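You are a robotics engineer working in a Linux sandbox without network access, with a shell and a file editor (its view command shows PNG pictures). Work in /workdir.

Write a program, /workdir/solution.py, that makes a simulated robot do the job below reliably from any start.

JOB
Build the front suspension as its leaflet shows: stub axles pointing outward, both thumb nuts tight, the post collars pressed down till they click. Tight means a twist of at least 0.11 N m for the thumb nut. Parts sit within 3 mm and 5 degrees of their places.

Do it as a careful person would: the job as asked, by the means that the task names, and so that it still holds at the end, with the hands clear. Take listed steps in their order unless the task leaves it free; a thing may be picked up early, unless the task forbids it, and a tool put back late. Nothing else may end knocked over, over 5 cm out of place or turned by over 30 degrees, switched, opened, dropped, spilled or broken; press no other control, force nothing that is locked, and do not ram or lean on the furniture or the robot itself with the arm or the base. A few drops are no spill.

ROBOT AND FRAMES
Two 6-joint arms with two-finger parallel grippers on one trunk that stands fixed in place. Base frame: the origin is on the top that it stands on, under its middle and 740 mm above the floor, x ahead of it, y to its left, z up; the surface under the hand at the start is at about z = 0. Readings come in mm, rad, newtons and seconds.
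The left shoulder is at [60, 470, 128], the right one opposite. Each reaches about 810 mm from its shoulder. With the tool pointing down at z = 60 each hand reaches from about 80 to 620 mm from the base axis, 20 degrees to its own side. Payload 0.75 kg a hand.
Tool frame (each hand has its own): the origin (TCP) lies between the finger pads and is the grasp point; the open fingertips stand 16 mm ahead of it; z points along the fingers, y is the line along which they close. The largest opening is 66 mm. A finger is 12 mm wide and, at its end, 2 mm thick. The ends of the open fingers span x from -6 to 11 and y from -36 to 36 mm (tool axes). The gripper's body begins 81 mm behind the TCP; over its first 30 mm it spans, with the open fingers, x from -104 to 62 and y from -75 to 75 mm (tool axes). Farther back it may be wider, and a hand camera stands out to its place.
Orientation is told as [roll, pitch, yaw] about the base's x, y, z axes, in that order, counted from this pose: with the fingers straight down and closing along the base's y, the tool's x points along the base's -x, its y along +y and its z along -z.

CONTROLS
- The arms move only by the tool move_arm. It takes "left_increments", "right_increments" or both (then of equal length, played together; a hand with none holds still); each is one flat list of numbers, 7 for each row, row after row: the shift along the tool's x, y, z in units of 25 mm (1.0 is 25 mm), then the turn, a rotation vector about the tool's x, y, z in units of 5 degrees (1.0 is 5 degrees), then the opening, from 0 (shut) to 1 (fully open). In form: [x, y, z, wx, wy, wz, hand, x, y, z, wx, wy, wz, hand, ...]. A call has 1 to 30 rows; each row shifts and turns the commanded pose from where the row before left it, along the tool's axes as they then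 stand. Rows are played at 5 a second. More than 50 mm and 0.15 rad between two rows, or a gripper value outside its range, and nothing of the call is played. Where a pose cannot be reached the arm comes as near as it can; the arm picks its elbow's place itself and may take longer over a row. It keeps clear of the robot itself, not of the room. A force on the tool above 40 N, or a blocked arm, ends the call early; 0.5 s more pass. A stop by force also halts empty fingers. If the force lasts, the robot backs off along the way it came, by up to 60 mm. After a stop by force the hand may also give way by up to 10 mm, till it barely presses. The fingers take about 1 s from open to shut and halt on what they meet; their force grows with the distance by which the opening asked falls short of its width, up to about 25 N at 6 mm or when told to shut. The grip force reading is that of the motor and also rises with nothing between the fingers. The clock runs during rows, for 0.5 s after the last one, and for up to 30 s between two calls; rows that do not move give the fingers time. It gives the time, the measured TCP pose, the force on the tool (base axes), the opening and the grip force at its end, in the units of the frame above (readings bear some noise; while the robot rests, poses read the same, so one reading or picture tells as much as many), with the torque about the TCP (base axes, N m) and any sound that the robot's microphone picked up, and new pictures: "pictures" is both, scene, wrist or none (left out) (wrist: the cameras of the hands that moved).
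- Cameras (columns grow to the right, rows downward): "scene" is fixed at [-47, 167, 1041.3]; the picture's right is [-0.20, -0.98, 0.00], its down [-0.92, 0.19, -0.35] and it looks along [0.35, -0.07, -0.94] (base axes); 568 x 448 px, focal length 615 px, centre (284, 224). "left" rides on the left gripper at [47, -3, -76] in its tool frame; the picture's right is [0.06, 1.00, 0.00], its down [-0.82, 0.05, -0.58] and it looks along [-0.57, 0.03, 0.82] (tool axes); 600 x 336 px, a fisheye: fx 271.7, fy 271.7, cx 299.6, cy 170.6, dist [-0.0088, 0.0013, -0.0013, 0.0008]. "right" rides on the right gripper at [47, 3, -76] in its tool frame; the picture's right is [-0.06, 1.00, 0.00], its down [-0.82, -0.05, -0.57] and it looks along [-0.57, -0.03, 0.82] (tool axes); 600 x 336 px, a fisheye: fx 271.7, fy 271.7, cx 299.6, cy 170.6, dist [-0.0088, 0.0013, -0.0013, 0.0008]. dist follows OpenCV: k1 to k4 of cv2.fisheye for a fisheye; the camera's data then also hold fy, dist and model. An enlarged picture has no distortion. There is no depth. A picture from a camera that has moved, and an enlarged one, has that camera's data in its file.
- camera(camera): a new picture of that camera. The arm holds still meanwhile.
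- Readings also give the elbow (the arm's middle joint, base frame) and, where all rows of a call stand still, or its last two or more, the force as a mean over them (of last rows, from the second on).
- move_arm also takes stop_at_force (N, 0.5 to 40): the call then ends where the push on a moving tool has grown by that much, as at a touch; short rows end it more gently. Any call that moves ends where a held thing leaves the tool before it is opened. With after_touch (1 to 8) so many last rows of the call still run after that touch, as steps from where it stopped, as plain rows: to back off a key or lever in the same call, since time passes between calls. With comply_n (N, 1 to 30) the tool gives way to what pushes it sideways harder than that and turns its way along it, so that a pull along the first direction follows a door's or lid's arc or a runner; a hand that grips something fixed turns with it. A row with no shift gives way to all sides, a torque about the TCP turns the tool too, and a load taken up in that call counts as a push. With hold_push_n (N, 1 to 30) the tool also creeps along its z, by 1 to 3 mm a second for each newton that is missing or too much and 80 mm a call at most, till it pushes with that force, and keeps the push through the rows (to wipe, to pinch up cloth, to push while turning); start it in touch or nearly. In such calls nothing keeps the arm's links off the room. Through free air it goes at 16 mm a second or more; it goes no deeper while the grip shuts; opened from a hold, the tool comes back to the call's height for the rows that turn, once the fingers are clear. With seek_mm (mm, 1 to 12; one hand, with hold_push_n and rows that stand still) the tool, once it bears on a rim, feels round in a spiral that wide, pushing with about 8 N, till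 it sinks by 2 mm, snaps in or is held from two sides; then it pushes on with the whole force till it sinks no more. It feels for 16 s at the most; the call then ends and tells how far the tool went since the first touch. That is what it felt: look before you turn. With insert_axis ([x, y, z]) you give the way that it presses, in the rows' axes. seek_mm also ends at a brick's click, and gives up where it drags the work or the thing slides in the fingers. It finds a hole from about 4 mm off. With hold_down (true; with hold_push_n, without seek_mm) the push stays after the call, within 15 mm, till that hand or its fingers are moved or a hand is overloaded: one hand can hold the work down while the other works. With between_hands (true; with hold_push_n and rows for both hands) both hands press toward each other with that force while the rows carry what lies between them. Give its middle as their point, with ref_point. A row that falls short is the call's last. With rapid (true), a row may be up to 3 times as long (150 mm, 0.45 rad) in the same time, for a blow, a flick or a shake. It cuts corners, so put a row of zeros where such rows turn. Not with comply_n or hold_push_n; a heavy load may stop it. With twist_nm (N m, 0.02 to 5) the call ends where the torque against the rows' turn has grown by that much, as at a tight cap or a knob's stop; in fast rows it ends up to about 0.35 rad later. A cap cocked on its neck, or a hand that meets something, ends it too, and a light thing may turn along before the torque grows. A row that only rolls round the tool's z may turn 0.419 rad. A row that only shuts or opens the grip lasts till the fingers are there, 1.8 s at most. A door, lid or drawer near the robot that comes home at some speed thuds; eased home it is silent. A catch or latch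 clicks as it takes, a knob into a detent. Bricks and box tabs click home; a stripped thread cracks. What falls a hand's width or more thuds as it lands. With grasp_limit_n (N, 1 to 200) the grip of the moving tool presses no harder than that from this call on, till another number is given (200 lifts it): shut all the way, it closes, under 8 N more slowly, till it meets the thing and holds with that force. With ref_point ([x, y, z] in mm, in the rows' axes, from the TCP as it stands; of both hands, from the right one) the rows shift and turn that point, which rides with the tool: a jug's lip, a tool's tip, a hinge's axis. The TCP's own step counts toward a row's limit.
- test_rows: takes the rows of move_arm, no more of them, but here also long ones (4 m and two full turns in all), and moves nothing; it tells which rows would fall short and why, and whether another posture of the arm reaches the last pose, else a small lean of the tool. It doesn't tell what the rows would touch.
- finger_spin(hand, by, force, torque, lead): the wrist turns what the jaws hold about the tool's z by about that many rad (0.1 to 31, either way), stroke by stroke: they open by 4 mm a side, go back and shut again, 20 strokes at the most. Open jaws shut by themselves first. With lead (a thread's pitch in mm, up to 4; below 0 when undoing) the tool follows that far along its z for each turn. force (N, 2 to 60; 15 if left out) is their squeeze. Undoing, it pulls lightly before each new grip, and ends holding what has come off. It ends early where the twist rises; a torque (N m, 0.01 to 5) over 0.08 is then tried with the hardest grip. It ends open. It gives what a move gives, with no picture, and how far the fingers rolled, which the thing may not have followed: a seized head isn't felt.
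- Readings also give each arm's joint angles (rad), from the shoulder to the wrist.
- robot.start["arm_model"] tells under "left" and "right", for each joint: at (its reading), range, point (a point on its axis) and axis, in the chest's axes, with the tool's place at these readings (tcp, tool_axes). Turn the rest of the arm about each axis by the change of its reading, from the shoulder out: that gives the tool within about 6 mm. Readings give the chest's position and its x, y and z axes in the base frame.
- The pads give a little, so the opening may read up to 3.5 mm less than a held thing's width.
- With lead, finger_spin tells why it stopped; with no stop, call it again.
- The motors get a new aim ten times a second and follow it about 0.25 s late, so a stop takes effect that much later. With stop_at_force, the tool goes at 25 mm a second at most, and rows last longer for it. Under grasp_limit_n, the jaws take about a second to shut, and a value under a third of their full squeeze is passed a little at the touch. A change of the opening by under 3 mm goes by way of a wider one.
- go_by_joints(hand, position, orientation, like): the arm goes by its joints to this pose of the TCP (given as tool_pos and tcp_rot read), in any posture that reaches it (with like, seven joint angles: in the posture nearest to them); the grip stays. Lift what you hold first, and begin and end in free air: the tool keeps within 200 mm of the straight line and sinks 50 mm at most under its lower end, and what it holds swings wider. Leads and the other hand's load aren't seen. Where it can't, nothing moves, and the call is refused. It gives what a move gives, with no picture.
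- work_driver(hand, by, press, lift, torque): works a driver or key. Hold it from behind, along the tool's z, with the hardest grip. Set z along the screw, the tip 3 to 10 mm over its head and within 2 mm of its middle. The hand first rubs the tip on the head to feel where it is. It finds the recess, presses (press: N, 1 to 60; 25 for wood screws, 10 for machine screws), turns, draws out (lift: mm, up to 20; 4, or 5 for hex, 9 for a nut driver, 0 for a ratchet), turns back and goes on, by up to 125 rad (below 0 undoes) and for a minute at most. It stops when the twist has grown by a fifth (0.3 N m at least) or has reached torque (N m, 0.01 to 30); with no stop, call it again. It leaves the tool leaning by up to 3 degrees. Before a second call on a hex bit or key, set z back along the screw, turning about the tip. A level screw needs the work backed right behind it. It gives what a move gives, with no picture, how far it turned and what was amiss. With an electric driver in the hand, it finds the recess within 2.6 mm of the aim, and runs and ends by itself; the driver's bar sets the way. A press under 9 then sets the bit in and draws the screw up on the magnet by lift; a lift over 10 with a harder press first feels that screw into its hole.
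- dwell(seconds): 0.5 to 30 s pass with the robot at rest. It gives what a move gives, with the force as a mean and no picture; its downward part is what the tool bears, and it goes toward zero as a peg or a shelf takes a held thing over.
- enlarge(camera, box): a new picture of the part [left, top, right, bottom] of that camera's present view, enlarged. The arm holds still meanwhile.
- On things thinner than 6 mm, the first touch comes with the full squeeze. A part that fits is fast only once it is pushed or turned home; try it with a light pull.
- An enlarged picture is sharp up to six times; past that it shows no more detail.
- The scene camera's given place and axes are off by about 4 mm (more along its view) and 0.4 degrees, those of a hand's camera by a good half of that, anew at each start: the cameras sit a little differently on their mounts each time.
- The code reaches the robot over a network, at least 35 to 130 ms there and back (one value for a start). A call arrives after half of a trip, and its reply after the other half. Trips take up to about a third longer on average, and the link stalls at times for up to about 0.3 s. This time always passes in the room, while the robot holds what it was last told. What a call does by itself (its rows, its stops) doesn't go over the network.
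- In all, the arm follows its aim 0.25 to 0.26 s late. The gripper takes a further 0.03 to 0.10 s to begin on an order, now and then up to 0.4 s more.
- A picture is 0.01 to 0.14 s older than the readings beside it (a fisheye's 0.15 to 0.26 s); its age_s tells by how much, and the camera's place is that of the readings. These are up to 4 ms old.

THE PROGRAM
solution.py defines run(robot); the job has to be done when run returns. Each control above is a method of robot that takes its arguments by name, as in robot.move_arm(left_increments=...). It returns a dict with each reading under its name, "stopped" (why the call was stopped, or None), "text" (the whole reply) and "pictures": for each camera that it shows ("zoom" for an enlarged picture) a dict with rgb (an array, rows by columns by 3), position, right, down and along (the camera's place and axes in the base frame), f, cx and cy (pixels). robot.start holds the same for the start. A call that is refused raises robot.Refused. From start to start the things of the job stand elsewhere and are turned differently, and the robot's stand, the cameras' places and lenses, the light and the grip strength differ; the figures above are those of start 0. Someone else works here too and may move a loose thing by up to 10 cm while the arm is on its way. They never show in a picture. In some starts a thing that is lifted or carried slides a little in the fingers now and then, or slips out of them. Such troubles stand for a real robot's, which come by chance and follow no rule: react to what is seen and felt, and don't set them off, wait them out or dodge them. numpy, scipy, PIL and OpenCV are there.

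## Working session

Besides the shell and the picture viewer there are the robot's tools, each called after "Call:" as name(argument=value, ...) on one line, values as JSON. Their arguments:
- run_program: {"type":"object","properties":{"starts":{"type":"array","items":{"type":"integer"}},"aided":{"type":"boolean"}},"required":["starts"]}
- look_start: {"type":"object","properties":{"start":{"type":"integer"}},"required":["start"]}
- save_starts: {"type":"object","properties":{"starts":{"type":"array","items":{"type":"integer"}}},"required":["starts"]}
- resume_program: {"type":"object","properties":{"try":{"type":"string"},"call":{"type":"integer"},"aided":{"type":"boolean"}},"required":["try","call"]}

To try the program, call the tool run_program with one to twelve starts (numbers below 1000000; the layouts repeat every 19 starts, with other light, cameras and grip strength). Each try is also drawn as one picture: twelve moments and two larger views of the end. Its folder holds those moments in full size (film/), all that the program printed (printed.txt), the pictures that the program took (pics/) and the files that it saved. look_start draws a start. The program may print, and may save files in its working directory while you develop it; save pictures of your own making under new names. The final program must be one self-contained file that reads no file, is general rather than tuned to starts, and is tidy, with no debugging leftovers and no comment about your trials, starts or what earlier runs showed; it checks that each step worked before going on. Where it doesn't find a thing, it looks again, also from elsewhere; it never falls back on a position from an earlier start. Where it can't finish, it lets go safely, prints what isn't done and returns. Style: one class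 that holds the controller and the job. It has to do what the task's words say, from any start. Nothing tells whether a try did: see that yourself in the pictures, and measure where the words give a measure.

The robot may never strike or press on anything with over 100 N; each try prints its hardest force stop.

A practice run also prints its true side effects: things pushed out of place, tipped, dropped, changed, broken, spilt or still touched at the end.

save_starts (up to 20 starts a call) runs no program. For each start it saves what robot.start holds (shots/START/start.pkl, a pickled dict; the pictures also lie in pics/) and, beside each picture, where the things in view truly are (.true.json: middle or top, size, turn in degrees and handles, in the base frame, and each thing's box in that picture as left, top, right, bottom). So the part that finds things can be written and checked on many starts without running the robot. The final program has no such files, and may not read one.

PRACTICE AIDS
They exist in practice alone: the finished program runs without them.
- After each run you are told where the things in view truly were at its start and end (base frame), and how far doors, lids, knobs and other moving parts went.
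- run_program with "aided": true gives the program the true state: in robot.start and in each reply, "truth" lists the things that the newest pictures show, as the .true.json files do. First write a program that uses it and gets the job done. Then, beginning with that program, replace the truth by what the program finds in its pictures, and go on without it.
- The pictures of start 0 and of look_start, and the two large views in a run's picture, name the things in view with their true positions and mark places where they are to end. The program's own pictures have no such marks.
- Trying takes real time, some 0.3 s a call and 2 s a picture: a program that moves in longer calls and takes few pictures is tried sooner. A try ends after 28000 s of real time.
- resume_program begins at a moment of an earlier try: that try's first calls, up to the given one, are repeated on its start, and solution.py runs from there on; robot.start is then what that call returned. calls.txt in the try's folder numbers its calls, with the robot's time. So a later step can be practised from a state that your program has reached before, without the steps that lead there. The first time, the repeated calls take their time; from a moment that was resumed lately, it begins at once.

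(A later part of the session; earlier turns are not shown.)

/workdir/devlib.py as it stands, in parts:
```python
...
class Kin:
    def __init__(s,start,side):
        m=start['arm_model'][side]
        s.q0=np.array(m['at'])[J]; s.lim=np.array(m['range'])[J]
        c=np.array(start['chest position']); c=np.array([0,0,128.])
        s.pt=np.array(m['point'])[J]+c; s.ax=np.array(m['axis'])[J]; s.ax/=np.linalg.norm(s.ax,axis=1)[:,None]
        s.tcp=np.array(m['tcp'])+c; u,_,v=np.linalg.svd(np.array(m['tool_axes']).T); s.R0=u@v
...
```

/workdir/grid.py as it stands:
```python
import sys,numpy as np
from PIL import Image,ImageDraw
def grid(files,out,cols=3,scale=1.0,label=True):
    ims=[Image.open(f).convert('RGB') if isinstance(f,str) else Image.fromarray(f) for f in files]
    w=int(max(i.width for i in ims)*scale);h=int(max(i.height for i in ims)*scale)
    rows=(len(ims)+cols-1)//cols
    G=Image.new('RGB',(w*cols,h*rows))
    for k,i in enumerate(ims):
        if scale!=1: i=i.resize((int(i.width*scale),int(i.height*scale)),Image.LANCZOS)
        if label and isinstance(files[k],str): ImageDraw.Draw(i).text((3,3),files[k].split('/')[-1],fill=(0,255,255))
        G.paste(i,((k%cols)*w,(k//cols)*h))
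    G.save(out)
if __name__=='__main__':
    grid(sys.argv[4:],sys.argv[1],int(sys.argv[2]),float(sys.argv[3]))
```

View /workdir/tmp/a.png

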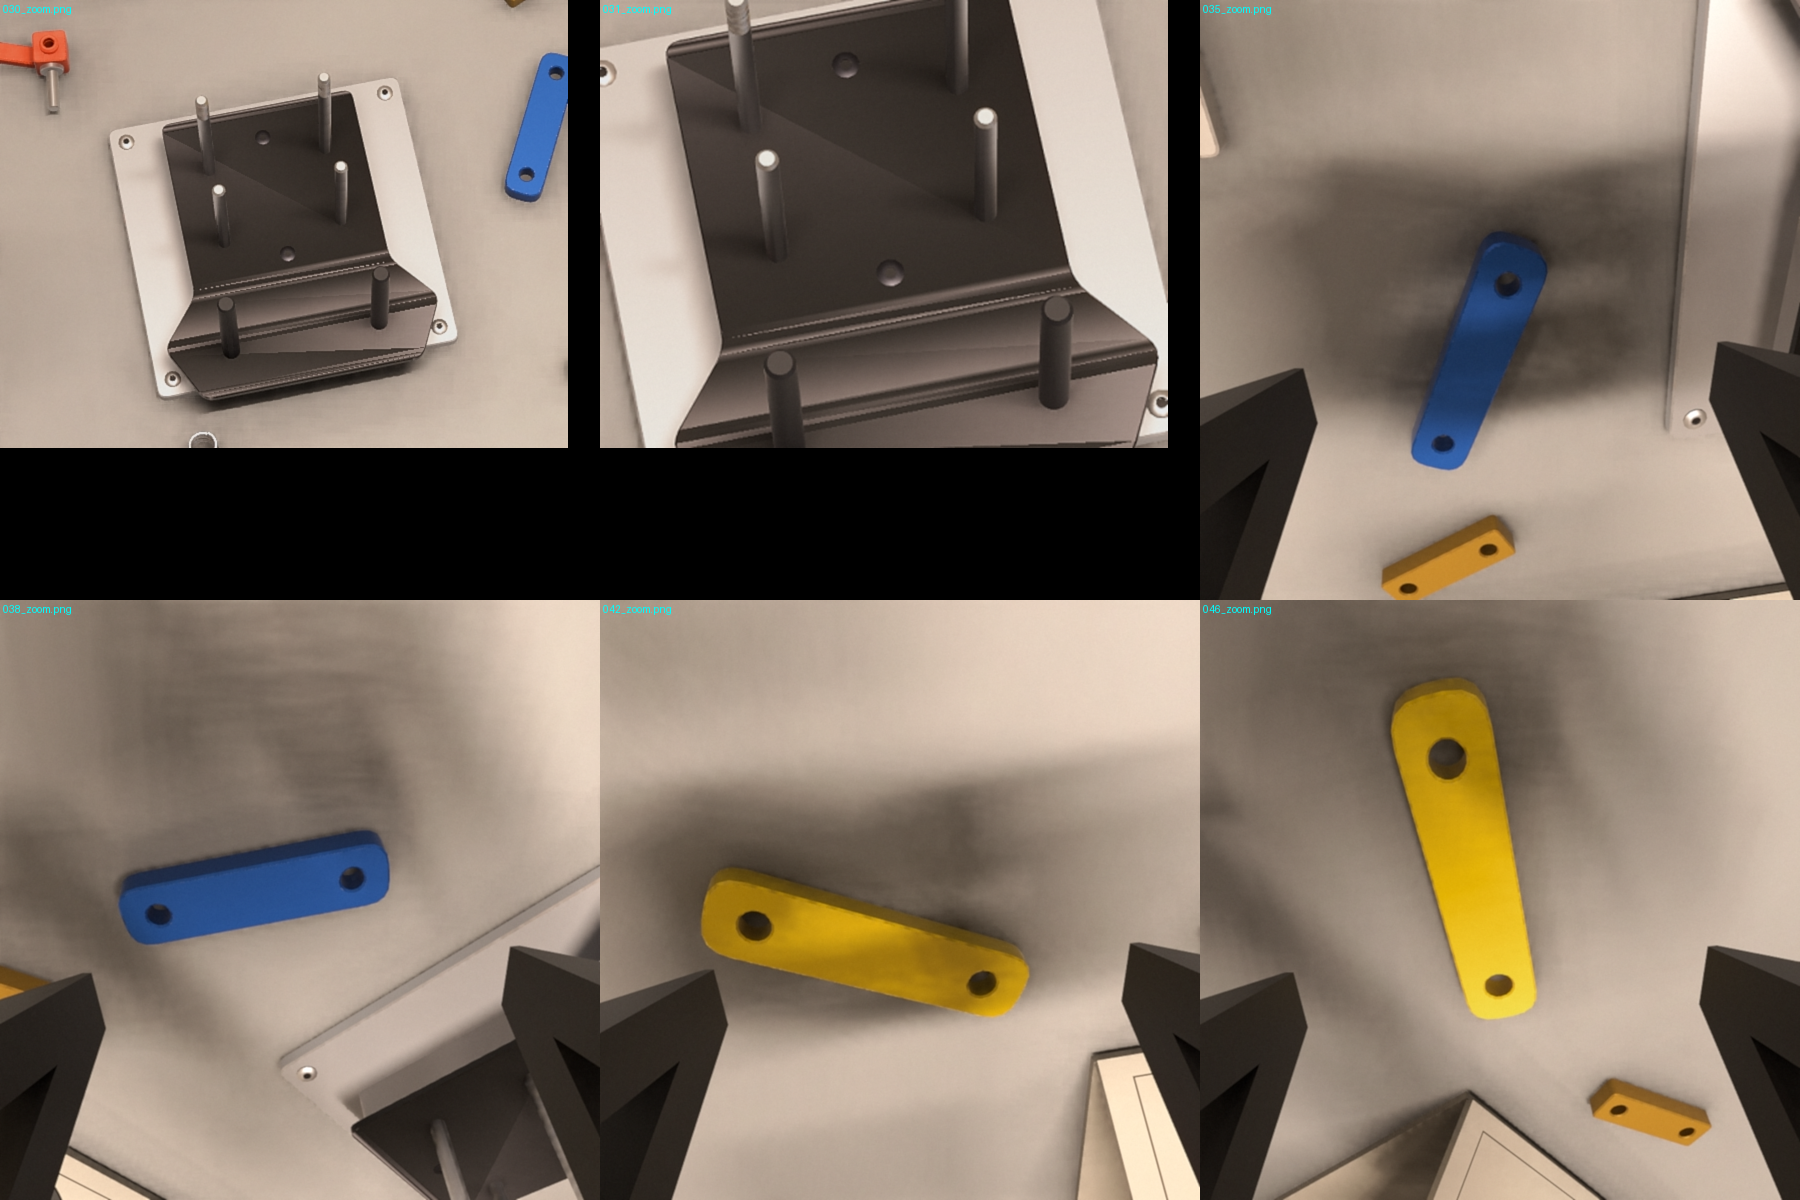

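```bash
cd /workdir; mkdir -p src; cat > src/a_geom.py <<'E'
"""Builds the front suspension of the leaflet with two soft arms, guided by the hand cameras."""
import cv2
import numpy as np
from scipy.spatial.transform import Rotation

X, Y, Z = np.eye(3)
DOWN = np.diag([-1.0, 1.0, -1.0])
norm = np.linalg.norm
rad = np.radians


# ---------------------------------------------------------------- poses

def turn(vector):
    return cv2.Rodrigues(np.asarray(vector, float))[0]


def turn_of(matrix):
    return Rotation.from_matrix(matrix[:3, :3]).as_rotvec()


def pose(position=(0, 0, 0), rotation=None, yaw=0.0):
    out = np.eye(4)
    out[:3, :3] = turn(Z * yaw) if rotation is None else rotation
    out[:3, 3] = position
    return out


def inv(a):
    return pose(-a[:3, :3].T @ a[:3, 3], a[:3, :3].T)


def apply(a, points):
    return np.asarray(points, float) @ a[:3, :3].T + a[:3, 3]


def twist(six):
    return pose(six[:3], turn(six[3:]))


def twist_of(a):
    return np.r_[a[:3, 3], turn_of(a)]


def shifted(a, by):
    return pose(a[:3, 3] + by, a[:3, :3])


def skew(v):
    return np.array([[0, -v[2], v[1]], [v[2], 0, -v[0]], [-v[1], v[0], 0]])


def adjoint(a):
    out = np.zeros((6, 6))
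    out[:3, :3] = out[3:, 3:] = a[:3, :3]
    out[:3, 3:] = skew(a[:3, 3]) @ a[:3, :3]
    return out


def yaw_of(a):
    return np.arctan2(a[1, 0], a[0, 0])


def tilt_of(a):
    return np.arccos(np.clip(a[2, 2], -1, 1))


def wrap(angle):
    return (angle + np.pi) % (2 * np.pi) - np.pi


def unit(v):
    return v / np.maximum(norm(v, axis=-1, keepdims=True), 1e-12)


def spread(*sigmas):
    """Information matrix of a pose from its six standard deviations (mm, then degrees)."""
    return np.diag(1 / np.r_[sigmas[:3], rad(sigmas[3:])] ** 2)


# ---------------------------------------------------------------- shapes

def circle(radius, x=0.0, y=0.0, count=24):
    a = np.arange(count) * 2 * np.pi / count
    return np.c_[x + radius * np.cos(a), y + radius * np.sin(a)]


def rounded(corners, radii, steps=4):
    """The counter-clockwise polygon with its corners rounded."""
    corners = np.asarray(corners, float)
    out = []
    for k, radius in enumerate(np.broadcast_to(radii, len(corners))):
        a, b = unit(corners[k] - corners[k - 1]), unit(corners[(k + 1) % len(corners)] - corners[k])
        if radius == 0:
            out.append(corners[k])
            continue
        bend = np.arccos(a @ b)
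        middle = corners[k] + unit(b - a) * radius / np.cos(bend / 2)
        angles = np.arctan2(-a[0], a[1]) + np.linspace(0, bend, steps + 1)
        out += list(middle + radius * np.c_[np.cos(angles), np.sin(angles)])
    return np.array(out)


def box(x0, x1, y0, y1, radius=0.0):
    return rounded([(x0, y0), (x1, y0), (x1, y1), (x0, y1)], radius)


def strip(a, b, width):
    a, b = np.array(a, float), np.array(b, float)
    side = unit(b - a)[::-1] * [1, -1] * width / 2
    return np.array([a + side, b + side, b - side, a - side])


def inset(outline, by):
    after = unit(np.roll(outline, -1, 0) - outline)[:, ::-1] * [-1, 1]
    before = np.roll(after, 1, 0)
    return outline + by * (after + before) / (1 + (after * before).sum(1))[:, None]


class Solid:
    """A convex body lofted through outlines at rising heights, with sample points on its edges."""

    def __init__(self, levels, holes=(), frame=None, gap=1.5, weight=1.0, blocks=True):
        rings = np.array([np.c_[outline, np.full(len(outline), z)] for outline, z in levels])
        along = np.roll(rings, -1, 1) - rings
        faces = unit(np.cross(along[:-1] + along[1:], rings[1:] - rings[:-1]))
        count = rings.shape[1]
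        bands = np.concatenate([np.tile(-Z, (1, count, 1)), faces, np.tile(Z, (1, count, 1))])
        lines = [(rings, along, bands[:-1], bands[1:], gap * 0.6),
                 (rings[:-1], rings[1:] - rings[:-1], np.roll(faces, 1, 1), faces, gap)]
        for x, y, radius, bevel, z in holes:
            inward = np.c_[-unit(circle(1) + np.roll(circle(1), -1, 0)), np.zeros(24)]
            up, slope = np.tile(Z, (24, 1)), unit(inward + Z)
            rims = [(radius + bevel, z, up, slope), (radius, z - bevel, slope, inward)] if bevel \
                else [(radius, z, up, inward)]
            for size, height, first, second in rims:
                ring = np.c_[circle(size * 1.006, x, y), np.full(24, height)]
                lines.append((ring, np.roll(ring, -1, 0) - ring, first, second, 0.0))
        samples = []
        for *parts, step in lines:
            start, run, first, second = (p.reshape(-1, 3) for p in parts)
            length = norm(run, axis=1)
            pieces = np.maximum(1, np.round(length / (step or 9))).astype(int)
            k = np.repeat(np.arange(len(start)), pieces)
            part = (np.concatenate([np.arange(n) for n in pieces]) + 0.5) / pieces[k]
            share = np.minimum(1, length[k] / pieces[k] / (step or 0.4))
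            samples.append((start[k] + run[k] * part[:, None], unit(run[k]), first[k], second[k], share * weight))
        point, tangent, first, second, self.weight = (np.concatenate(a) for a in zip(*samples))
        frame = np.eye(4) if frame is None else frame
        rotation = frame[:3, :3].T
        self.point, self.tangent = apply(frame, point), tangent @ rotation
        self.first, self.second = first @ rotation, second @ rotation
        self.normals = np.r_[faces.reshape(-1, 3), [-Z, Z]] @ rotation
        anchors = apply(frame, np.r_[rings[:-1].reshape(-1, 3), rings[0, :1], rings[-1, :1]])
        self.offsets = (self.normals * anchors).sum(1)
        self.corners = apply(frame, rings.reshape(-1, 3))
        self.low, self.high = self.corners.min(0), self.corners.max(0)
        self.blocks = blocks

    def distance(self, points):
        """Signed distance from the nearest face plane: below zero inside."""
        return (points @ self.normals.T - self.offsets).max(1)

    def hides(self, points, eye, margin):
        """Which of the points the eye cannot see for this body."""
        ray = eye - points
        ray[np.abs(ray) < 1e-9] = 1e-9
        a, b = (self.low - margin - points) / ray, (self.high + margin - points) / ray
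        near = np.flatnonzero(np.maximum(np.minimum(a, b).max(1), 0) < np.maximum(a, b).min(1))
        out = np.zeros(len(points), bool)
        if len(near):
            rate = ray[near] @ self.normals.T
            rate[np.abs(rate) < 1e-9] = 1e-9
            reach = (self.offsets + margin - points[near] @ self.normals.T) / rate
            out[near] = np.where(rate < 0, reach, 0).max(1).clip(0) < np.where(rate > 0, reach, 1).min(1)
        return out


def prism(outline, z0, z1, bevel=0.0, holes=(), **more):
    """An upright prism with bevelled rims; holes are (x, y, radius, bevel) in its top."""
    inner = inset(outline, bevel)
    levels = [(inner, z0), (outline, z0 + bevel), (outline, z1 - bevel), (inner, z1)] if bevel \
        else [(outline, z0), (outline, z1)]
    return Solid(levels, [(*hole, z1) for hole in holes], **more)


def pin(x, y, radius, z0, z1, taper, rise, **more):
    return Solid([(circle(radius, x, y), z0), (circle(radius, x, y), z1 - rise),
                  (circle(radius - taper, x, y), z1)], **more)


class Shape:
    """A rigid union of solids, with the sample points of the edges that lie on its surface."""

    def __init__(self, solids):
        self.solids = solids
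        self.owner = np.concatenate([np.full(len(s.point), k) for k, s in enumerate(solids)])
        points = np.concatenate([s.point for s in solids])
        keep = np.concatenate([s.weight for s in solids]) > 0
        for k, solid in enumerate(solids):
            if solid.blocks:
                keep &= (self.owner == k) | (solid.distance(points) > 0.08)
        self.owner = self.owner[keep]
        for name in ("point", "tangent", "first", "second", "weight"):
            setattr(self, name, np.concatenate([getattr(s, name) for s in solids])[keep])
        self.crease = (self.first * self.second).sum(1) < np.cos(rad(28))
        self.corners = np.concatenate([s.corners for s in solids])
        self.middle = (self.corners.min(0) + self.corners.max(0)) / 2
        self.radius = norm(self.corners - self.middle, axis=1).max()

    def hides(self, points, eye, margin=0.25):
        out = np.zeros(len(points), bool)
        for solid in self.solids:
            if solid.blocks:
                out |= solid.hides(points, eye, margin)
        return out

    def distance(self, points):
        return np.min([s.distance(points) for s in self.solids if s.blocks], axis=0)

    def edges(self, eye):
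        """The indices of the samples that an eye sees, and which of them lie on a contour."""
        ray = eye - self.point
        first, second = (ray * self.first).sum(1) > 0, (ray * self.second).sum(1) > 0
        seen = np.flatnonzero((first ^ second) | (first & self.crease))
        hidden = np.zeros(len(seen), bool)
        for k, solid in enumerate(self.solids):
            if solid.blocks and len(self.solids) > 1:
                hidden |= solid.hides(self.point[seen], eye, 0.02) & (self.owner[seen] != k)
        seen = seen[~hidden]
        return seen, (first ^ second)[seen]

E
cat > src/c_view.py <<'E'

# ---------------------------------------------------------------- pictures

class Fit:
    """A shape's pose in a camera's frame, with its information matrix and the share of edges found."""

    def __init__(self, place, information, quality, count):
        self.place, self.information, self.quality, self.count = place, information, quality, count


class View:
    """An enlarged picture, in which shapes are found by their edges."""

    def __init__(self, picture):
        self.rgb = picture["rgb"]
        self.f, self.centre = picture["f"], np.array([picture["cx"], picture["cy"]]) - 0.5
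        self.size = np.array(self.rgb.shape[1::-1])
        self.smooth = cv2.GaussianBlur(self.rgb.astype(np.float32), (0, 0), 0.8)
        level = np.sqrt((cv2.blur(self.smooth.mean(2), (5, 5)) + 25) / 125)[..., None]
        self.dx = cv2.Sobel(self.smooth, cv2.CV_32F, 1, 0, scale=1 / 8) / level
        self.dy = cv2.Sobel(self.smooth, cv2.CV_32F, 0, 1, scale=1 / 8) / level
        self.grain = max(0.35, float(np.median(np.sqrt((self.dx ** 2).mean(2)))))
        self.maps = {}

    def project(self, points):
        return self.f * points[..., :2] / np.maximum(points[..., 2:], 1e-3) + self.centre

    def rays(self, pixels):
        pixels = np.asarray(pixels, float)
        return np.concatenate([(pixels - self.centre) / self.f, np.ones(pixels.shape[:-1] + (1,))], -1)

    def inside(self, pixels, margin=3):
        return ((pixels > margin) & (pixels < self.size - 1 - margin)).all(-1)

    def trace(self, shape, place, others=(), margin=3):
        """The visible edge samples: indices, pixels, normals in the picture, weights."""
        seen, contour = shape.edges(inv(place)[:3, 3])
        points = apply(place, shape.point[seen])
        keep = self.inside(self.project(points), margin) & (points[:, 2] > 10)
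        for other, where in others:
            back = inv(where)
            index = np.flatnonzero(keep)
            keep[index[other.hides(apply(back, points[index]), back[:3, 3])]] = False
        seen, contour, points = seen[keep], contour[keep], points[keep]
        pixels = self.project(points)
        step = self.project(points + 0.1 * shape.tangent[seen] @ place[:3, :3].T) - pixels
        length = np.minimum(1, norm(step, axis=1) * points[:, 2] / self.f * 12)
        return seen, pixels, unit(step)[:, ::-1] * [1, -1], shape.weight[seen] * length * np.where(contour, 1, 0.7)

    def peaks(self, pixels, normals, reach):
        """Offsets and strengths of the clearest edges that cross each normal."""
        steps = np.arange(-reach - 1, reach + 2)
        along = normals[:, ::-1] * [1, -1]
        gx = gy = 0
        for side in (-1.5, 0, 1.5):
            grid = ((pixels + side * along)[:, None] + steps[:, None] * normals[:, None]).astype(np.float32)
            gx = gx + cv2.remap(self.dx, grid, None, cv2.INTER_LINEAR) / 3
            gy = gy + cv2.remap(self.dy, grid, None, cv2.INTER_LINEAR) / 3
        nx, ny = normals[:, 0, None, None], normals[:, 1, None, None]
        across = np.sqrt(((gx * nx + gy * ny) ** 2).mean(2))
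        askew = np.sqrt(((gx * ny - gy * nx) ** 2).mean(2))
        before, here, after = across[:, :-2], across[:, 1:-1], across[:, 2:]
        floor = cv2.morphologyEx(across.astype(np.float32), cv2.MORPH_OPEN, np.ones((1, 11)))
        strength = np.where((here >= before) & (here > after), here - (1.2 * askew + floor)[:, 1:-1], 0).clip(0)
        offset = steps[1:-1] + 0.5 * (before - after) / np.minimum(before - 2 * here + after, -1e-6)
        best = np.argsort(-strength, 1)[:, :5]
        strength = np.take_along_axis(strength, best, 1) ** 2
        return np.take_along_axis(offset, best, 1), strength / (strength + (2.5 * self.grain) ** 2)

    def slopes(self, shape, place, seen, normals):
        """How far each sample moves along its normal for a twist of the shape in its own frame."""
        points = apply(place, shape.point[seen])
        rate = np.c_[normals, -(normals * points[:, :2]).sum(1) / points[:, 2]] * self.f / points[:, 2:]
        rate = rate @ place[:3, :3]
        return np.c_[rate, np.cross(shape.point[seen], rate)]

    def refine(self, shape, place, prior, others=(), reach=10, anchor=None):
        """Draws the shape on to the picture's edges; the prior holds it near the anchor."""
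        anchor = place if anchor is None else anchor
        information, quality, count = prior, 0.0, 0.0
        for span in [s for s in (reach, reach // 2) if s > 5] + [5, 4]:
            seen, pixels, normals, weight = self.trace(shape, place, others)
            if len(seen) < 12:
                return Fit(anchor, prior, 0.0, 0.0)
            offset, strength = self.peaks(pixels, normals, span)
            slope = self.slopes(shape, place, seen, normals)
            away, step = twist_of(inv(anchor) @ place), np.zeros(6)
            for sigma in np.geomspace(span / 2.2, max(0.8, span / 5), 6):
                miss = offset - (slope @ step)[:, None]
                belief = strength * np.exp(-0.5 * (miss / sigma) ** 2)
                total = belief.sum(1)
                found = total / (total + 0.25)
                trust = weight * found / (2.5 * sigma) ** 2
                information = prior + slope.T @ (slope * trust[:, None])
                pull = slope.T @ (trust * (belief * miss).sum(1) / (total + 1e-9))
                step += np.linalg.solve(information, pull - prior @ (away + step))
            place = place @ twist(step)
            count = weight.sum()
            quality = float(weight @ belief.max(1) / count)
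        return Fit(place, information, quality, count)

    def edge_maps(self, shrink):
        """Coarse maps of how near a sharp edge of each of twelve directions is."""
        if shrink not in self.maps:
            xx, yy, xy = ((a * b).mean(2) for a, b in ((self.dx, self.dx), (self.dy, self.dy), (self.dx, self.dy)))
            xx, yy, xy = (cv2.GaussianBlur(a, (0, 0), 1.0) for a in (xx, yy, xy))
            strength = np.sqrt(np.sqrt((xx - yy) ** 2 + 4 * xy ** 2))
            strength = cv2.morphologyEx(strength, cv2.MORPH_TOPHAT, np.ones((9, 9))) ** 2
            strength = strength / (strength + (2.5 * self.grain) ** 2)
            direction = np.arctan2(2 * xy, xx - yy)
            maps = []
            for k in range(12):
                layer = strength * np.exp(6 * (np.cos(direction - k * np.pi / 6) - 1)).astype(np.float32)
                layer = cv2.dilate(layer, np.ones((shrink, shrink)), anchor=(0, 0))[::shrink, ::shrink]
                maps.append(cv2.GaussianBlur(layer, (0, 0), 0.7))
            self.maps[shrink] = np.array(maps)
        return self.maps[shrink]

    def slide(self, shape, place, others=(), reach=40, shrink=3):
        """Turns the line of sight to where the shape's edges match best; gives the score and the pose."""
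        _, pixels, normals, weight = self.trace(shape, place, others, margin=-reach // 2)
        if len(pixels) < 12:
            return 0.0, place
        total = np.cumsum(weight)
        pick = np.searchsorted(total, (np.arange(160) + 0.5) / 160 * total[-1])
        span = int(np.ceil(reach / shrink))
        pad = 2 * span + 2
        maps = np.pad(self.edge_maps(shrink), ((0, 0), (pad, pad), (pad, pad)), constant_values=0.15)
        layer = np.round(np.arctan2(normals[pick, 1], normals[pick, 0]) * 12 / np.pi).astype(int) % 12
        column, row = (np.floor((pixels[pick] + 0.5) / shrink).astype(int) + pad - span).T
        windows = np.lib.stride_tricks.sliding_window_view(maps, (2 * span + 1, 2 * span + 1), (1, 2))
        score = windows[layer, row, column].mean(0)
        down, right = np.unravel_index(score.argmax(), score.shape)
        middle = apply(place, shape.middle)
        seen_at = pixels[pick].mean(0)
        rays = self.rays([seen_at, seen_at + (np.array([right, down]) - span) * shrink])
        return float(score.max()), shifted(place, (rays[1] - rays[0]) * middle[2])

E
cat > models.py <<'E'
exec(open('/workdir/src/a_geom.py').read()); exec(open('/workdir/src/c_view.py').read())
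import pickle,json,glob
from PIL import Image
np.set_printoptions(precision=3,suppress=True,linewidth=200)
def camof(p): 
    u,_,v=np.linalg.svd(np.array([p['right'],p['down'],p['along']]).T); return pose(p['position'],u@v)
def loadpic(f):
    d=json.load(open(f.replace('.png','.json')));d['rgb']=np.array(Image.open(f).convert('RGB'));return d
def draw(v,items,scale=2,crop=None):
    im=cv2.resize(v.rgb,None,fx=scale,fy=scale,interpolation=cv2.INTER_CUBIC)
    for k,(sh,pl,oth) in enumerate(items):
        seen,px,n,w=v.trace(sh,pl,oth)
        for p,ww in zip((px+0.5)*scale-0.5,w):
            if ww>0.1: cv2.circle(im,(int(round(p[0])),int(round(p[1]))),0 if scale<2 else 1,[(0,255,0),(255,0,255),(0,255,255),(255,255,0)][k%4],-1)
    return im
class P(dict):
    __getattr__=dict.__getitem__
def m_chassis(p):
    s=[prism(box(p.bx0,p.bx1,-p.by,p.by,p.br),0,p.bz,0.0),
       prism(box(-66,36,-32,32),3,19,weight=0),
       prism(rounded([(p.wax-2,-p.hy),(p.cx,-p.hy),(p.cx,p.hy),(p.wax-2,p.hy)],[0,p.cr,p.cr,0]),p.z0,p.z1,p.bv),
       prism(rounded([(p.nx,-p.ny),(p.wx,-p.wy),(p.wax,-p.hy),(p.wax,p.hy),(p.wx,p.wy),(p.nx,p.ny)],[p.nr,p.nr,0,0,p.nr,p.nr]),p.z0,p.z1,p.bv)]
    for y in (1,-1):
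        s+=[pin(-p.px,24*y,p.pr,p.z1-1,p.pz,p.pt,p.ph),pin(p.px,24*y,p.sr,p.z1-1,p.sz,p.st,p.sh),pin(p.ox,p.oy*y,p.orad,p.z1-1,p.oz,p.ot,p.oh)]
        for x in (p.s0,p.s1): s.append(prism(circle(p.scr,x,p.sy*y),p.bz,p.bz+0.4,holes=[(x,p.sy*y,p.shr,0)],blocks=False,weight=0.0))
    return Shape(s)
D={}
D['chassis']=m_chassis,P(bx0=-70,bx1=50,by=62,br=4,bz=3,wax=-34,hy=40,cx=40,cr=3,z0=19,z1=22,bv=0.4,nx=-80,ny=44,wx=-57,wy=55,nr=3,px=16,pr=2.5,pz=77,pt=0.7,ph=1,sr=2.5,sz=91,st=0.7,sh=1,ox=-62,oy=30,orad=3.3,oz=76,ot=0.6,oh=0.6,s0=-63,s1=43,sy=55,scr=3.5,shr=1.3)
def m_bar(p): return Shape([prism(box(-p.l,p.l,-p.w,p.w,p.r),0,p.h,p.bv,[(x,0,p.hr,p.hb) for x in (-p.hx,p.hx)])])
D['riser']=m_bar,P(l=23,w=7,r=1.5,h=8,bv=0.5,hr=2.8,hb=0.4,hx=16)
D['brace']=m_bar,P(l=33,w=8,r=5,h=8,bv=0.5,hr=2.8,hb=0.4,hx=24)
D['plate']=m_bar,P(l=42,w=10,r=6,h=8,bv=0.5,hr=3.8,hb=0.4,hx=30)
def m_wish(p):
    s=[prism(box(-p.l,p.l,-p.w,p.w,p.r),0,p.h,p.bv,[(x,0,p.hr,p.hb) for x in (-p.hx,p.hx)]),
       prism(box(-p.e,p.e,p.k-p.e,p.k+p.e,p.er),0,p.eh,p.bv,[(0,p.k,p.kr,p.hb)] if 'kz' not in p else [])]
    for x in (1,-1): s.append(prism(strip((x*p.a0,3),(x*p.a1,54),p.aw),p.az0,p.az1,0))
    if 'kz' in p: s.append(pin(0,p.k,p.kr,7,p.kz,p.kt,p.kh))
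    return Shape(s)
D['upper']=m_wish,P(l=23,w=7,r=1.5,h=8,bv=0.4,hr=2.8,hb=0.4,hx=16,e=8,k=57,er=4,eh=8,kr=2.4,a0=18,a1=3,aw=7,az0=0,az1=7.7)
D['lower']=m_wish,P(l=23,w=7,r=1.5,h=34,bv=0.4,hr=2.8,hb=0.4,hx=16,e=8,k=57,er=4,eh=8,kr=2,a0=18,a1=3,aw=7,az0=0,az1=7.7,kz=45,kt=0.6,kh=1)
def m_ring(p): return Shape([prism(circle(p.r,count=36),p.z0,p.h,p.bv,[(0,0,p.hr,p.hb)],gap=1.0)])
D['collar']=m_ring,P(r=7,z0=0,h=10,bv=0.6,hr=3.4,hb=0.4)
D['nut']=m_ring,P(r=7.2,z0=1.5,h=11,bv=0,hr=2.7,hb=0)
D['spring']=m_ring,P(r=5.9,z0=0,h=11.5,bv=0,hr=4.5,hb=0)
def m_foam(p): return Shape([prism(rounded([(p.x0,-p.y0),(p.x1,-p.y1),(p.x2,-p.y2),(p.x2,p.y2),(p.x1,p.y1),(p.x0,p.y0)],[p.r0,p.r1,p.r2,p.r2,p.r1,p.r0]),0,p.h,p.bv,[(0,y,p.hr,0) for y in (-30,30)],gap=2.5)])
D['foam']=m_foam,P(x0=-26,y0=36,x1=-8,y1=63,x2=16,y2=63,r0=15,r1=12,r2=8,h=22,bv=0.5,hr=3.8)
def m_steer(p,side=1):
    ax=pose((0,0,p.az),turn(X*-side*np.pi/2))
    s=[prism(box(-p.w,p.w,-p.w,p.w,p.r),0,p.h,p.bv,gap=1.0),prism(circle(p.br),p.h-1,p.bz,p.bb,[(0,0,p.hr,p.hb)],gap=1.0),
       prism(circle(p.fr),p.w-1,p.fl,0,frame=ax,gap=1.0),prism(circle(p.ar),p.w,p.al,0.3,frame=ax,gap=1.0),
       prism(rounded(strip((3,side*p.y0),(p.x1,side*p.y1),p.aw),[0,p.cr,p.cr,0]),p.z0,p.z1,p.bv,gap=1.0),
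       Solid([(circle(p.sr*np.cos(a),p.sx,side*p.sy,12),p.sz+p.sr*np.sin(a)) for a in rad([-75,-50,-25,0,25,50,75])],weight=0.4)]
    return Shape(s)
D['steerL']=m_steer,P(w=6.5,r=1.5,h=13,bv=0.4,br=3.9,bz=16,bb=0.4,hr=2.3,hb=0.3,az=6.5,fr=5,fl=8.5,ar=2.5,al=29,y0=-0.5,x1=29,y1=-6,aw=8,cr=1.5,z0=6,z1=10,sr=2.3,sx=26,sy=-5.3,sz=14.7)
D['steerR']=(lambda p:m_steer(p,-1)),D['steerL'][1]
def shapefit(name,obs,free,p=None,fixed_z=False,iters=4,prior_sd=1.0,sig_end=0.8):
    mk,p0=D[name]; p=P(p or p0); keys=free; base=P(p)
    for it in range(iters):
        shs={};dsh={}
        for o in obs:
            m=o.get('mk',mk)
            if m not in shs:
                shs[m]=m(p); dsh[m]=[]
                for k in keys:
                    for h in (1e-4,-1e-4,1e-5,-1e-5,1e-6):
                        s2=m(P(p,**{k:p[k]+h}))
                        if len(s2.point)==len(shs[m].point) and abs(s2.point-shs[m].point).max()<50*abs(h): break
                    else: print('unstable',k); s2=shs[m]
                    dsh[m].append((s2.point-shs[m].point)/h)
        n=len(keys);H=np.eye(n)/prior_sd**2;g=-np.array([p[k]-base[k] for k in keys])/prior_sd**2;Q=[]
        for o in obs:
            m=o.get('mk',mk);sh=shs[m];v=o['v']
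            sig=[4,2.5,1.5,1.0,sig_end][min(it,4)] if iters>=5 else [1.5,1.0,sig_end,sig_end][min(it,3)]
            f=v.refine(sh,o['pl'],o['prior'],o.get('oth',()),reach=12 if it==0 else 5);o['pl']=f.place;Q.append(f.quality)
            seen,px,nr,w=v.trace(sh,f.place,o.get('oth',()));off,st=v.peaks(px,nr,int(3*sig)+2)
            b=st*np.exp(-0.5*(off/sig)**2);t=b.sum(1);r=(b*off).sum(1)/(t+1e-9);tr=w*t/(t+0.25)/sig**2
            Jp=v.slopes(sh,f.place,seen,nr);Js=np.array([(Jp[:,:3]*d[seen]).sum(1) for d in dsh[m]]).T
            A=Jp.T@(Jp*tr[:,None])+o['prior'];B=Jp.T@(Js*tr[:,None]);Ai=np.linalg.inv(A)
            H+=Js.T@(Js*tr[:,None])-B.T@Ai@B; g+=Js.T@(tr*r)-B.T@Ai@(Jp.T@(tr*r))
        d=np.linalg.solve(H,g)
        for k,x in zip(keys,d):p[k]+=x
    sd=np.sqrt(np.diag(np.linalg.inv(H)))
    print(name,'Q',np.round(Q,2));print('  ',', '.join(f'{k}={p[k]:.2f}(±{s:.2f})' for k,s in zip(keys,sd)))
    return p
E
cat > fit_ch.py <<'E'
from models import *
from grid import grid
import time
log=pickle.load(open('runs/006_start0/log.pkl','rb'))
sh=m_chassis(D['chassis'][1]); W=pose((365.6,106.5,0),yaw=0.012)
obs=[]
for l in log:
    if l[0]!='chassis':continue
    v=View(l[5]);t=time.time()
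    sc,pl=v.slide(sh,inv(camof(l[5]))@W,reach=60);t1=time.time()
    f=v.refine(sh,pl,spread(10,10,10,5,5,5),reach=16);f=v.refine(sh,f.place,spread(10,10,10,5,5,5),reach=10)
    print(sc,f.quality,v.grain,t1-t,time.time()-t1)
    obs.append(dict(v=v,pl=f.place,prior=spread(10,10,10,5,5,5)))
keys=[k for k in D['chassis'][1] if k not in('s0','s1','sy','scr','shr')]
p=shapefit('chassis',obs,keys,iters=8)
sh=m_chassis(p)
grid([draw(obs[i]['v'],[(sh,obs[i]['pl'],())],2)[100:1150,100:1100] for i in (0,5)],'tmp/a.png',2)
E
python3 fit_ch.py
```

```text
0.5839506983757019 0.6789124627378569 0.35 0.17665624618530273 0.4515986442565918
0.6157604455947876 0.7066517785113987 0.35 0.17379355430603027 0.416278600692749
0.6638575792312622 0.5752749531503714 0.35 0.1803607940673828 0.4374723434448242
0.6509916186332703 0.6647706554844647 0.39218905568122864 0.29010653495788574 0.48502445220947266
0.6932190656661987 0.6409163208530035 0.4069957733154297 0.27259373664855957 0.4555187225341797
0.6776425242424011 0.6052357083587162 0.35 0.25340867042541504 0.40539073944091797
0.7195643186569214 0.5771750809610919 0.38844001293182373 0.27698612213134766 0.4400665760040283
0.7127663493156433 0.6643770682879251 0.39517903327941895 0.2833871841430664 0.44249510765075684
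0.7097545862197876 0.7211365365229933 0.371592253446579 0.26062560081481934 0.44299769401550293
0.5814553499221802 0.6227944863744069 0.35 0.29527997970581055 0.4468348026275635
0.6298874020576477 0.6785405951098842 0.3547706604003906 0.3046729564666748 0.43032336235046387
0.2873298227787018 0.5646665775712748 0.35 0.2790958881378174 0.4313652515411377
0.3352322280406952 0.5643539916894781 0.36616599559783936 0.1880943775177002 0.4531064033508301
chassis Q [0.5  0.53 0.55 0.5  0.45 0.5  0.52 0.48 0.54 0.47 0.53 0.46 0.49]
   bx0=-69.44(±0.03), bx1=50.00(±0.03), by=61.59(±0.03), br=3.63(±0.07), bz=4.80(±0.02), wax=-35.75(±0.02), hy=39.92(±0.02), cx=40.07(±0.03), cr=3.74(±0.07), z0=20.89(±0.02), z1=23.05(±0.02), bv=0.06(±0.00), nx=-79.27(±0.03), ny=44.19(±0.03), wx=-55.76(±0.04), wy=55.72(±0.03), nr=4.56(±0.11), px=15.94(±0.01), pr=2.44(±0.01), pz=78.01(±0.71), pt=0.70(±1.00), ph=-0.01(±0.71), sr=2.43(±0.01), sz=93.18(±0.06), st=0.78(±0.04), sh=1.41(±0.09), ox=-61.86(±0.03), oy=29.97(±0.02), orad=3.27(±0.01), oz=77.74(±0.05), ot=0.47(±0.02), oh=1.03(±0.11)
```

View /workdir/tmp/a.png

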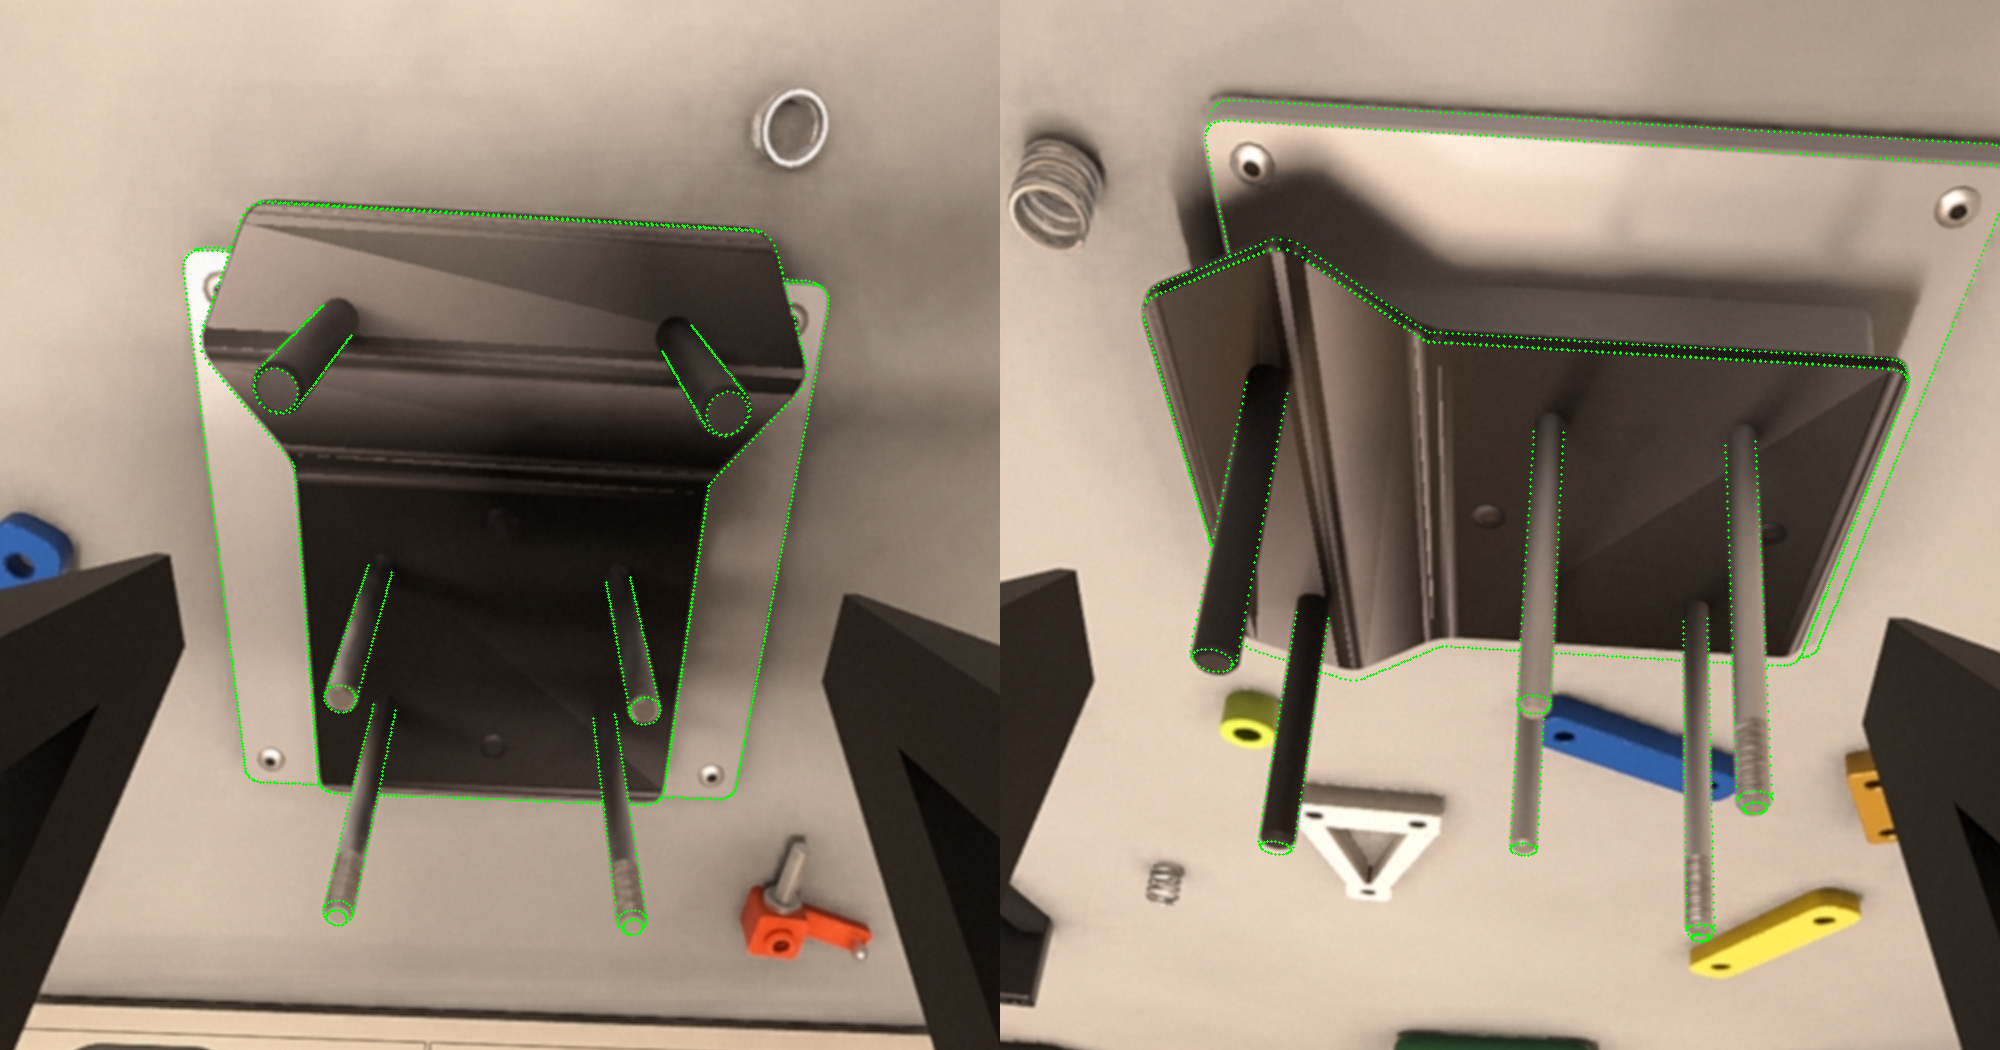

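```bash
cd /workdir; cat > fit_ch.py <<'E'
from models import *
from grid import grid
import time,models
log=pickle.load(open('runs/006_start0/log.pkl','rb'))
def mk(p):
    s=[prism(box(p.bx0,p.bx1,-p.by,p.by,p.br),0,p.bz,0.0),
       prism(box(-66,36,-32,32),3,19,weight=0),
       prism(rounded([(p.wax-2,-p.hy),(p.cx,-p.hy),(p.cx,p.hy),(p.wax-2,p.hy)],[0,p.cr,p.cr,0]),p.z0,p.z1),
       prism(rounded([(p.nx,-p.ny),(p.wx,-p.wy),(p.wax,-p.hy),(p.wax,p.hy),(p.wx,p.wy),(p.nx,p.ny)],[p.nr,p.nr,0,0,p.nr,p.nr]),p.z0,p.z1)]
    for y in (1,-1):
        s+=[pin(-p.px,24*y,p.pr,p.z1-1,p.pz,0.7,1.0),pin(p.px,24*y,p.sr,p.z1-1,p.sz,0.7,1.0),pin(p.ox,p.oy*y,p.orad,p.z1-1,p.oz,0.55,0.8)]
        for x in (p.s0,p.s1): s.append(prism(circle(p.scr,x,p.sy*y),p.bz+0.1,p.bz+0.2,blocks=False,weight=0.7));s.append(prism(circle(p.shr,x,p.sy*y,12),p.bz+p.shz-0.1,p.bz+p.shz,blocks=False))
    return Shape(s)
p=P(bx0=-70,bx1=50,by=62,br=4,bz=5,wax=-36,hy=40,cx=40,cr=4,z0=21,z1=23.5,nx=-80,ny=44,wx=-56,wy=56,nr=4.5,px=16,pr=2.5,pz=79,sr=2.5,sz=93.3,ox=-62,oy=30,orad=3.3,oz=78,s0=-63,s1=43,sy=55,scr=3.4,shr=1.2,shz=1)
D['chassis']=mk,p
sh=mk(p); W=pose((365.6,106.5,-2),yaw=0.012)
obs=[]
for l in log:
    if l[0]!='chassis':continue
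    v=View(l[5]);t=time.time()
    sc,pl=v.slide(sh,inv(camof(l[5]))@W,reach=100);t1=time.time()
    for r in (30,20,12):
        f=v.refine(sh,pl,spread(10,10,10,5,5,5),reach=r);pl=f.place
    print(sc,f.quality,v.grain,t1-t,time.time()-t1)
    obs.append(dict(v=v,pl=f.place,prior=spread(10,10,10,5,5,5)))
p=shapefit('chassis',obs,list(p),iters=7)
sh=mk(p)
grid([draw(obs[i]['v'],[(sh,obs[i]['pl'],())],2)[100:1150,100:1100] for i in (5,11)],'tmp/a.png',2)
E
python3 fit_ch.py
```

```text
0.5012579560279846 0.6890363222549063 0.35 0.1342313289642334 0.6270654201507568
0.5712094902992249 0.7376043088379793 0.35 0.14452433586120605 0.38431715965270996
0.6388164758682251 0.5817055566481094 0.35 0.14152073860168457 0.6931002140045166
0.6378072500228882 0.679529042607653 0.39218905568122864 0.19184470176696777 0.7441585063934326
0.6581705808639526 0.6412341348515728 0.4069957733154297 0.24827265739440918 0.48275113105773926
0.7292300462722778 0.5978602149409413 0.35 0.4024779796600342 0.6680283546447754
0.7271724939346313 0.6709760485289942 0.38844001293182373 0.26975321769714355 0.722722053527832
0.6960360407829285 0.6973569571903163 0.39517903327941895 0.19792604446411133 0.7237887382507324
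0.6845196485519409 0.784589492747179 0.371592253446579 0.2790036201477051 0.6308066844940186
0.5417632460594177 0.6335144769380915 0.35 0.28198790550231934 0.6489102840423584
0.6006404757499695 0.7183038234677315 0.3547706604003906 0.30871033668518066 0.6487565040588379
0.3889915347099304 0.6952008324837147 0.35 0.19257307052612305 0.6601388454437256
0.32382136583328247 0.6668538760767366 0.36616599559783936 0.19891762733459473 0.6786649227142334
chassis Q [0.73 0.79 0.68 0.73 0.66 0.69 0.63 0.73 0.8  0.66 0.71 0.63 0.63]
   bx0=-69.50(±0.03), bx1=49.95(±0.03), by=61.63(±0.03), br=3.56(±0.07), bz=4.87(±0.02), wax=-35.66(±0.05), hy=39.74(±0.02), cx=39.92(±0.03), cr=3.72(±0.10), z0=20.53(±0.03), z1=22.95(±0.02), nx=-79.24(±0.03), ny=44.12(±0.04), wx=-55.84(±0.05), wy=55.55(±0.03), nr=4.62(±0.17), px=15.96(±0.01), pr=2.46(±0.01), pz=79.07(±0.05), sr=2.44(±0.01), sz=92.99(±0.06), ox=-61.89(±0.03), oy=29.95(±0.02), orad=3.28(±0.01), oz=77.73(±0.05), s0=-62.41(±0.04), s1=43.55(±0.04), sy=54.97(±0.03), scr=3.02(±0.02), shr=1.09(±0.02), shz=1.40(±0.05)
```

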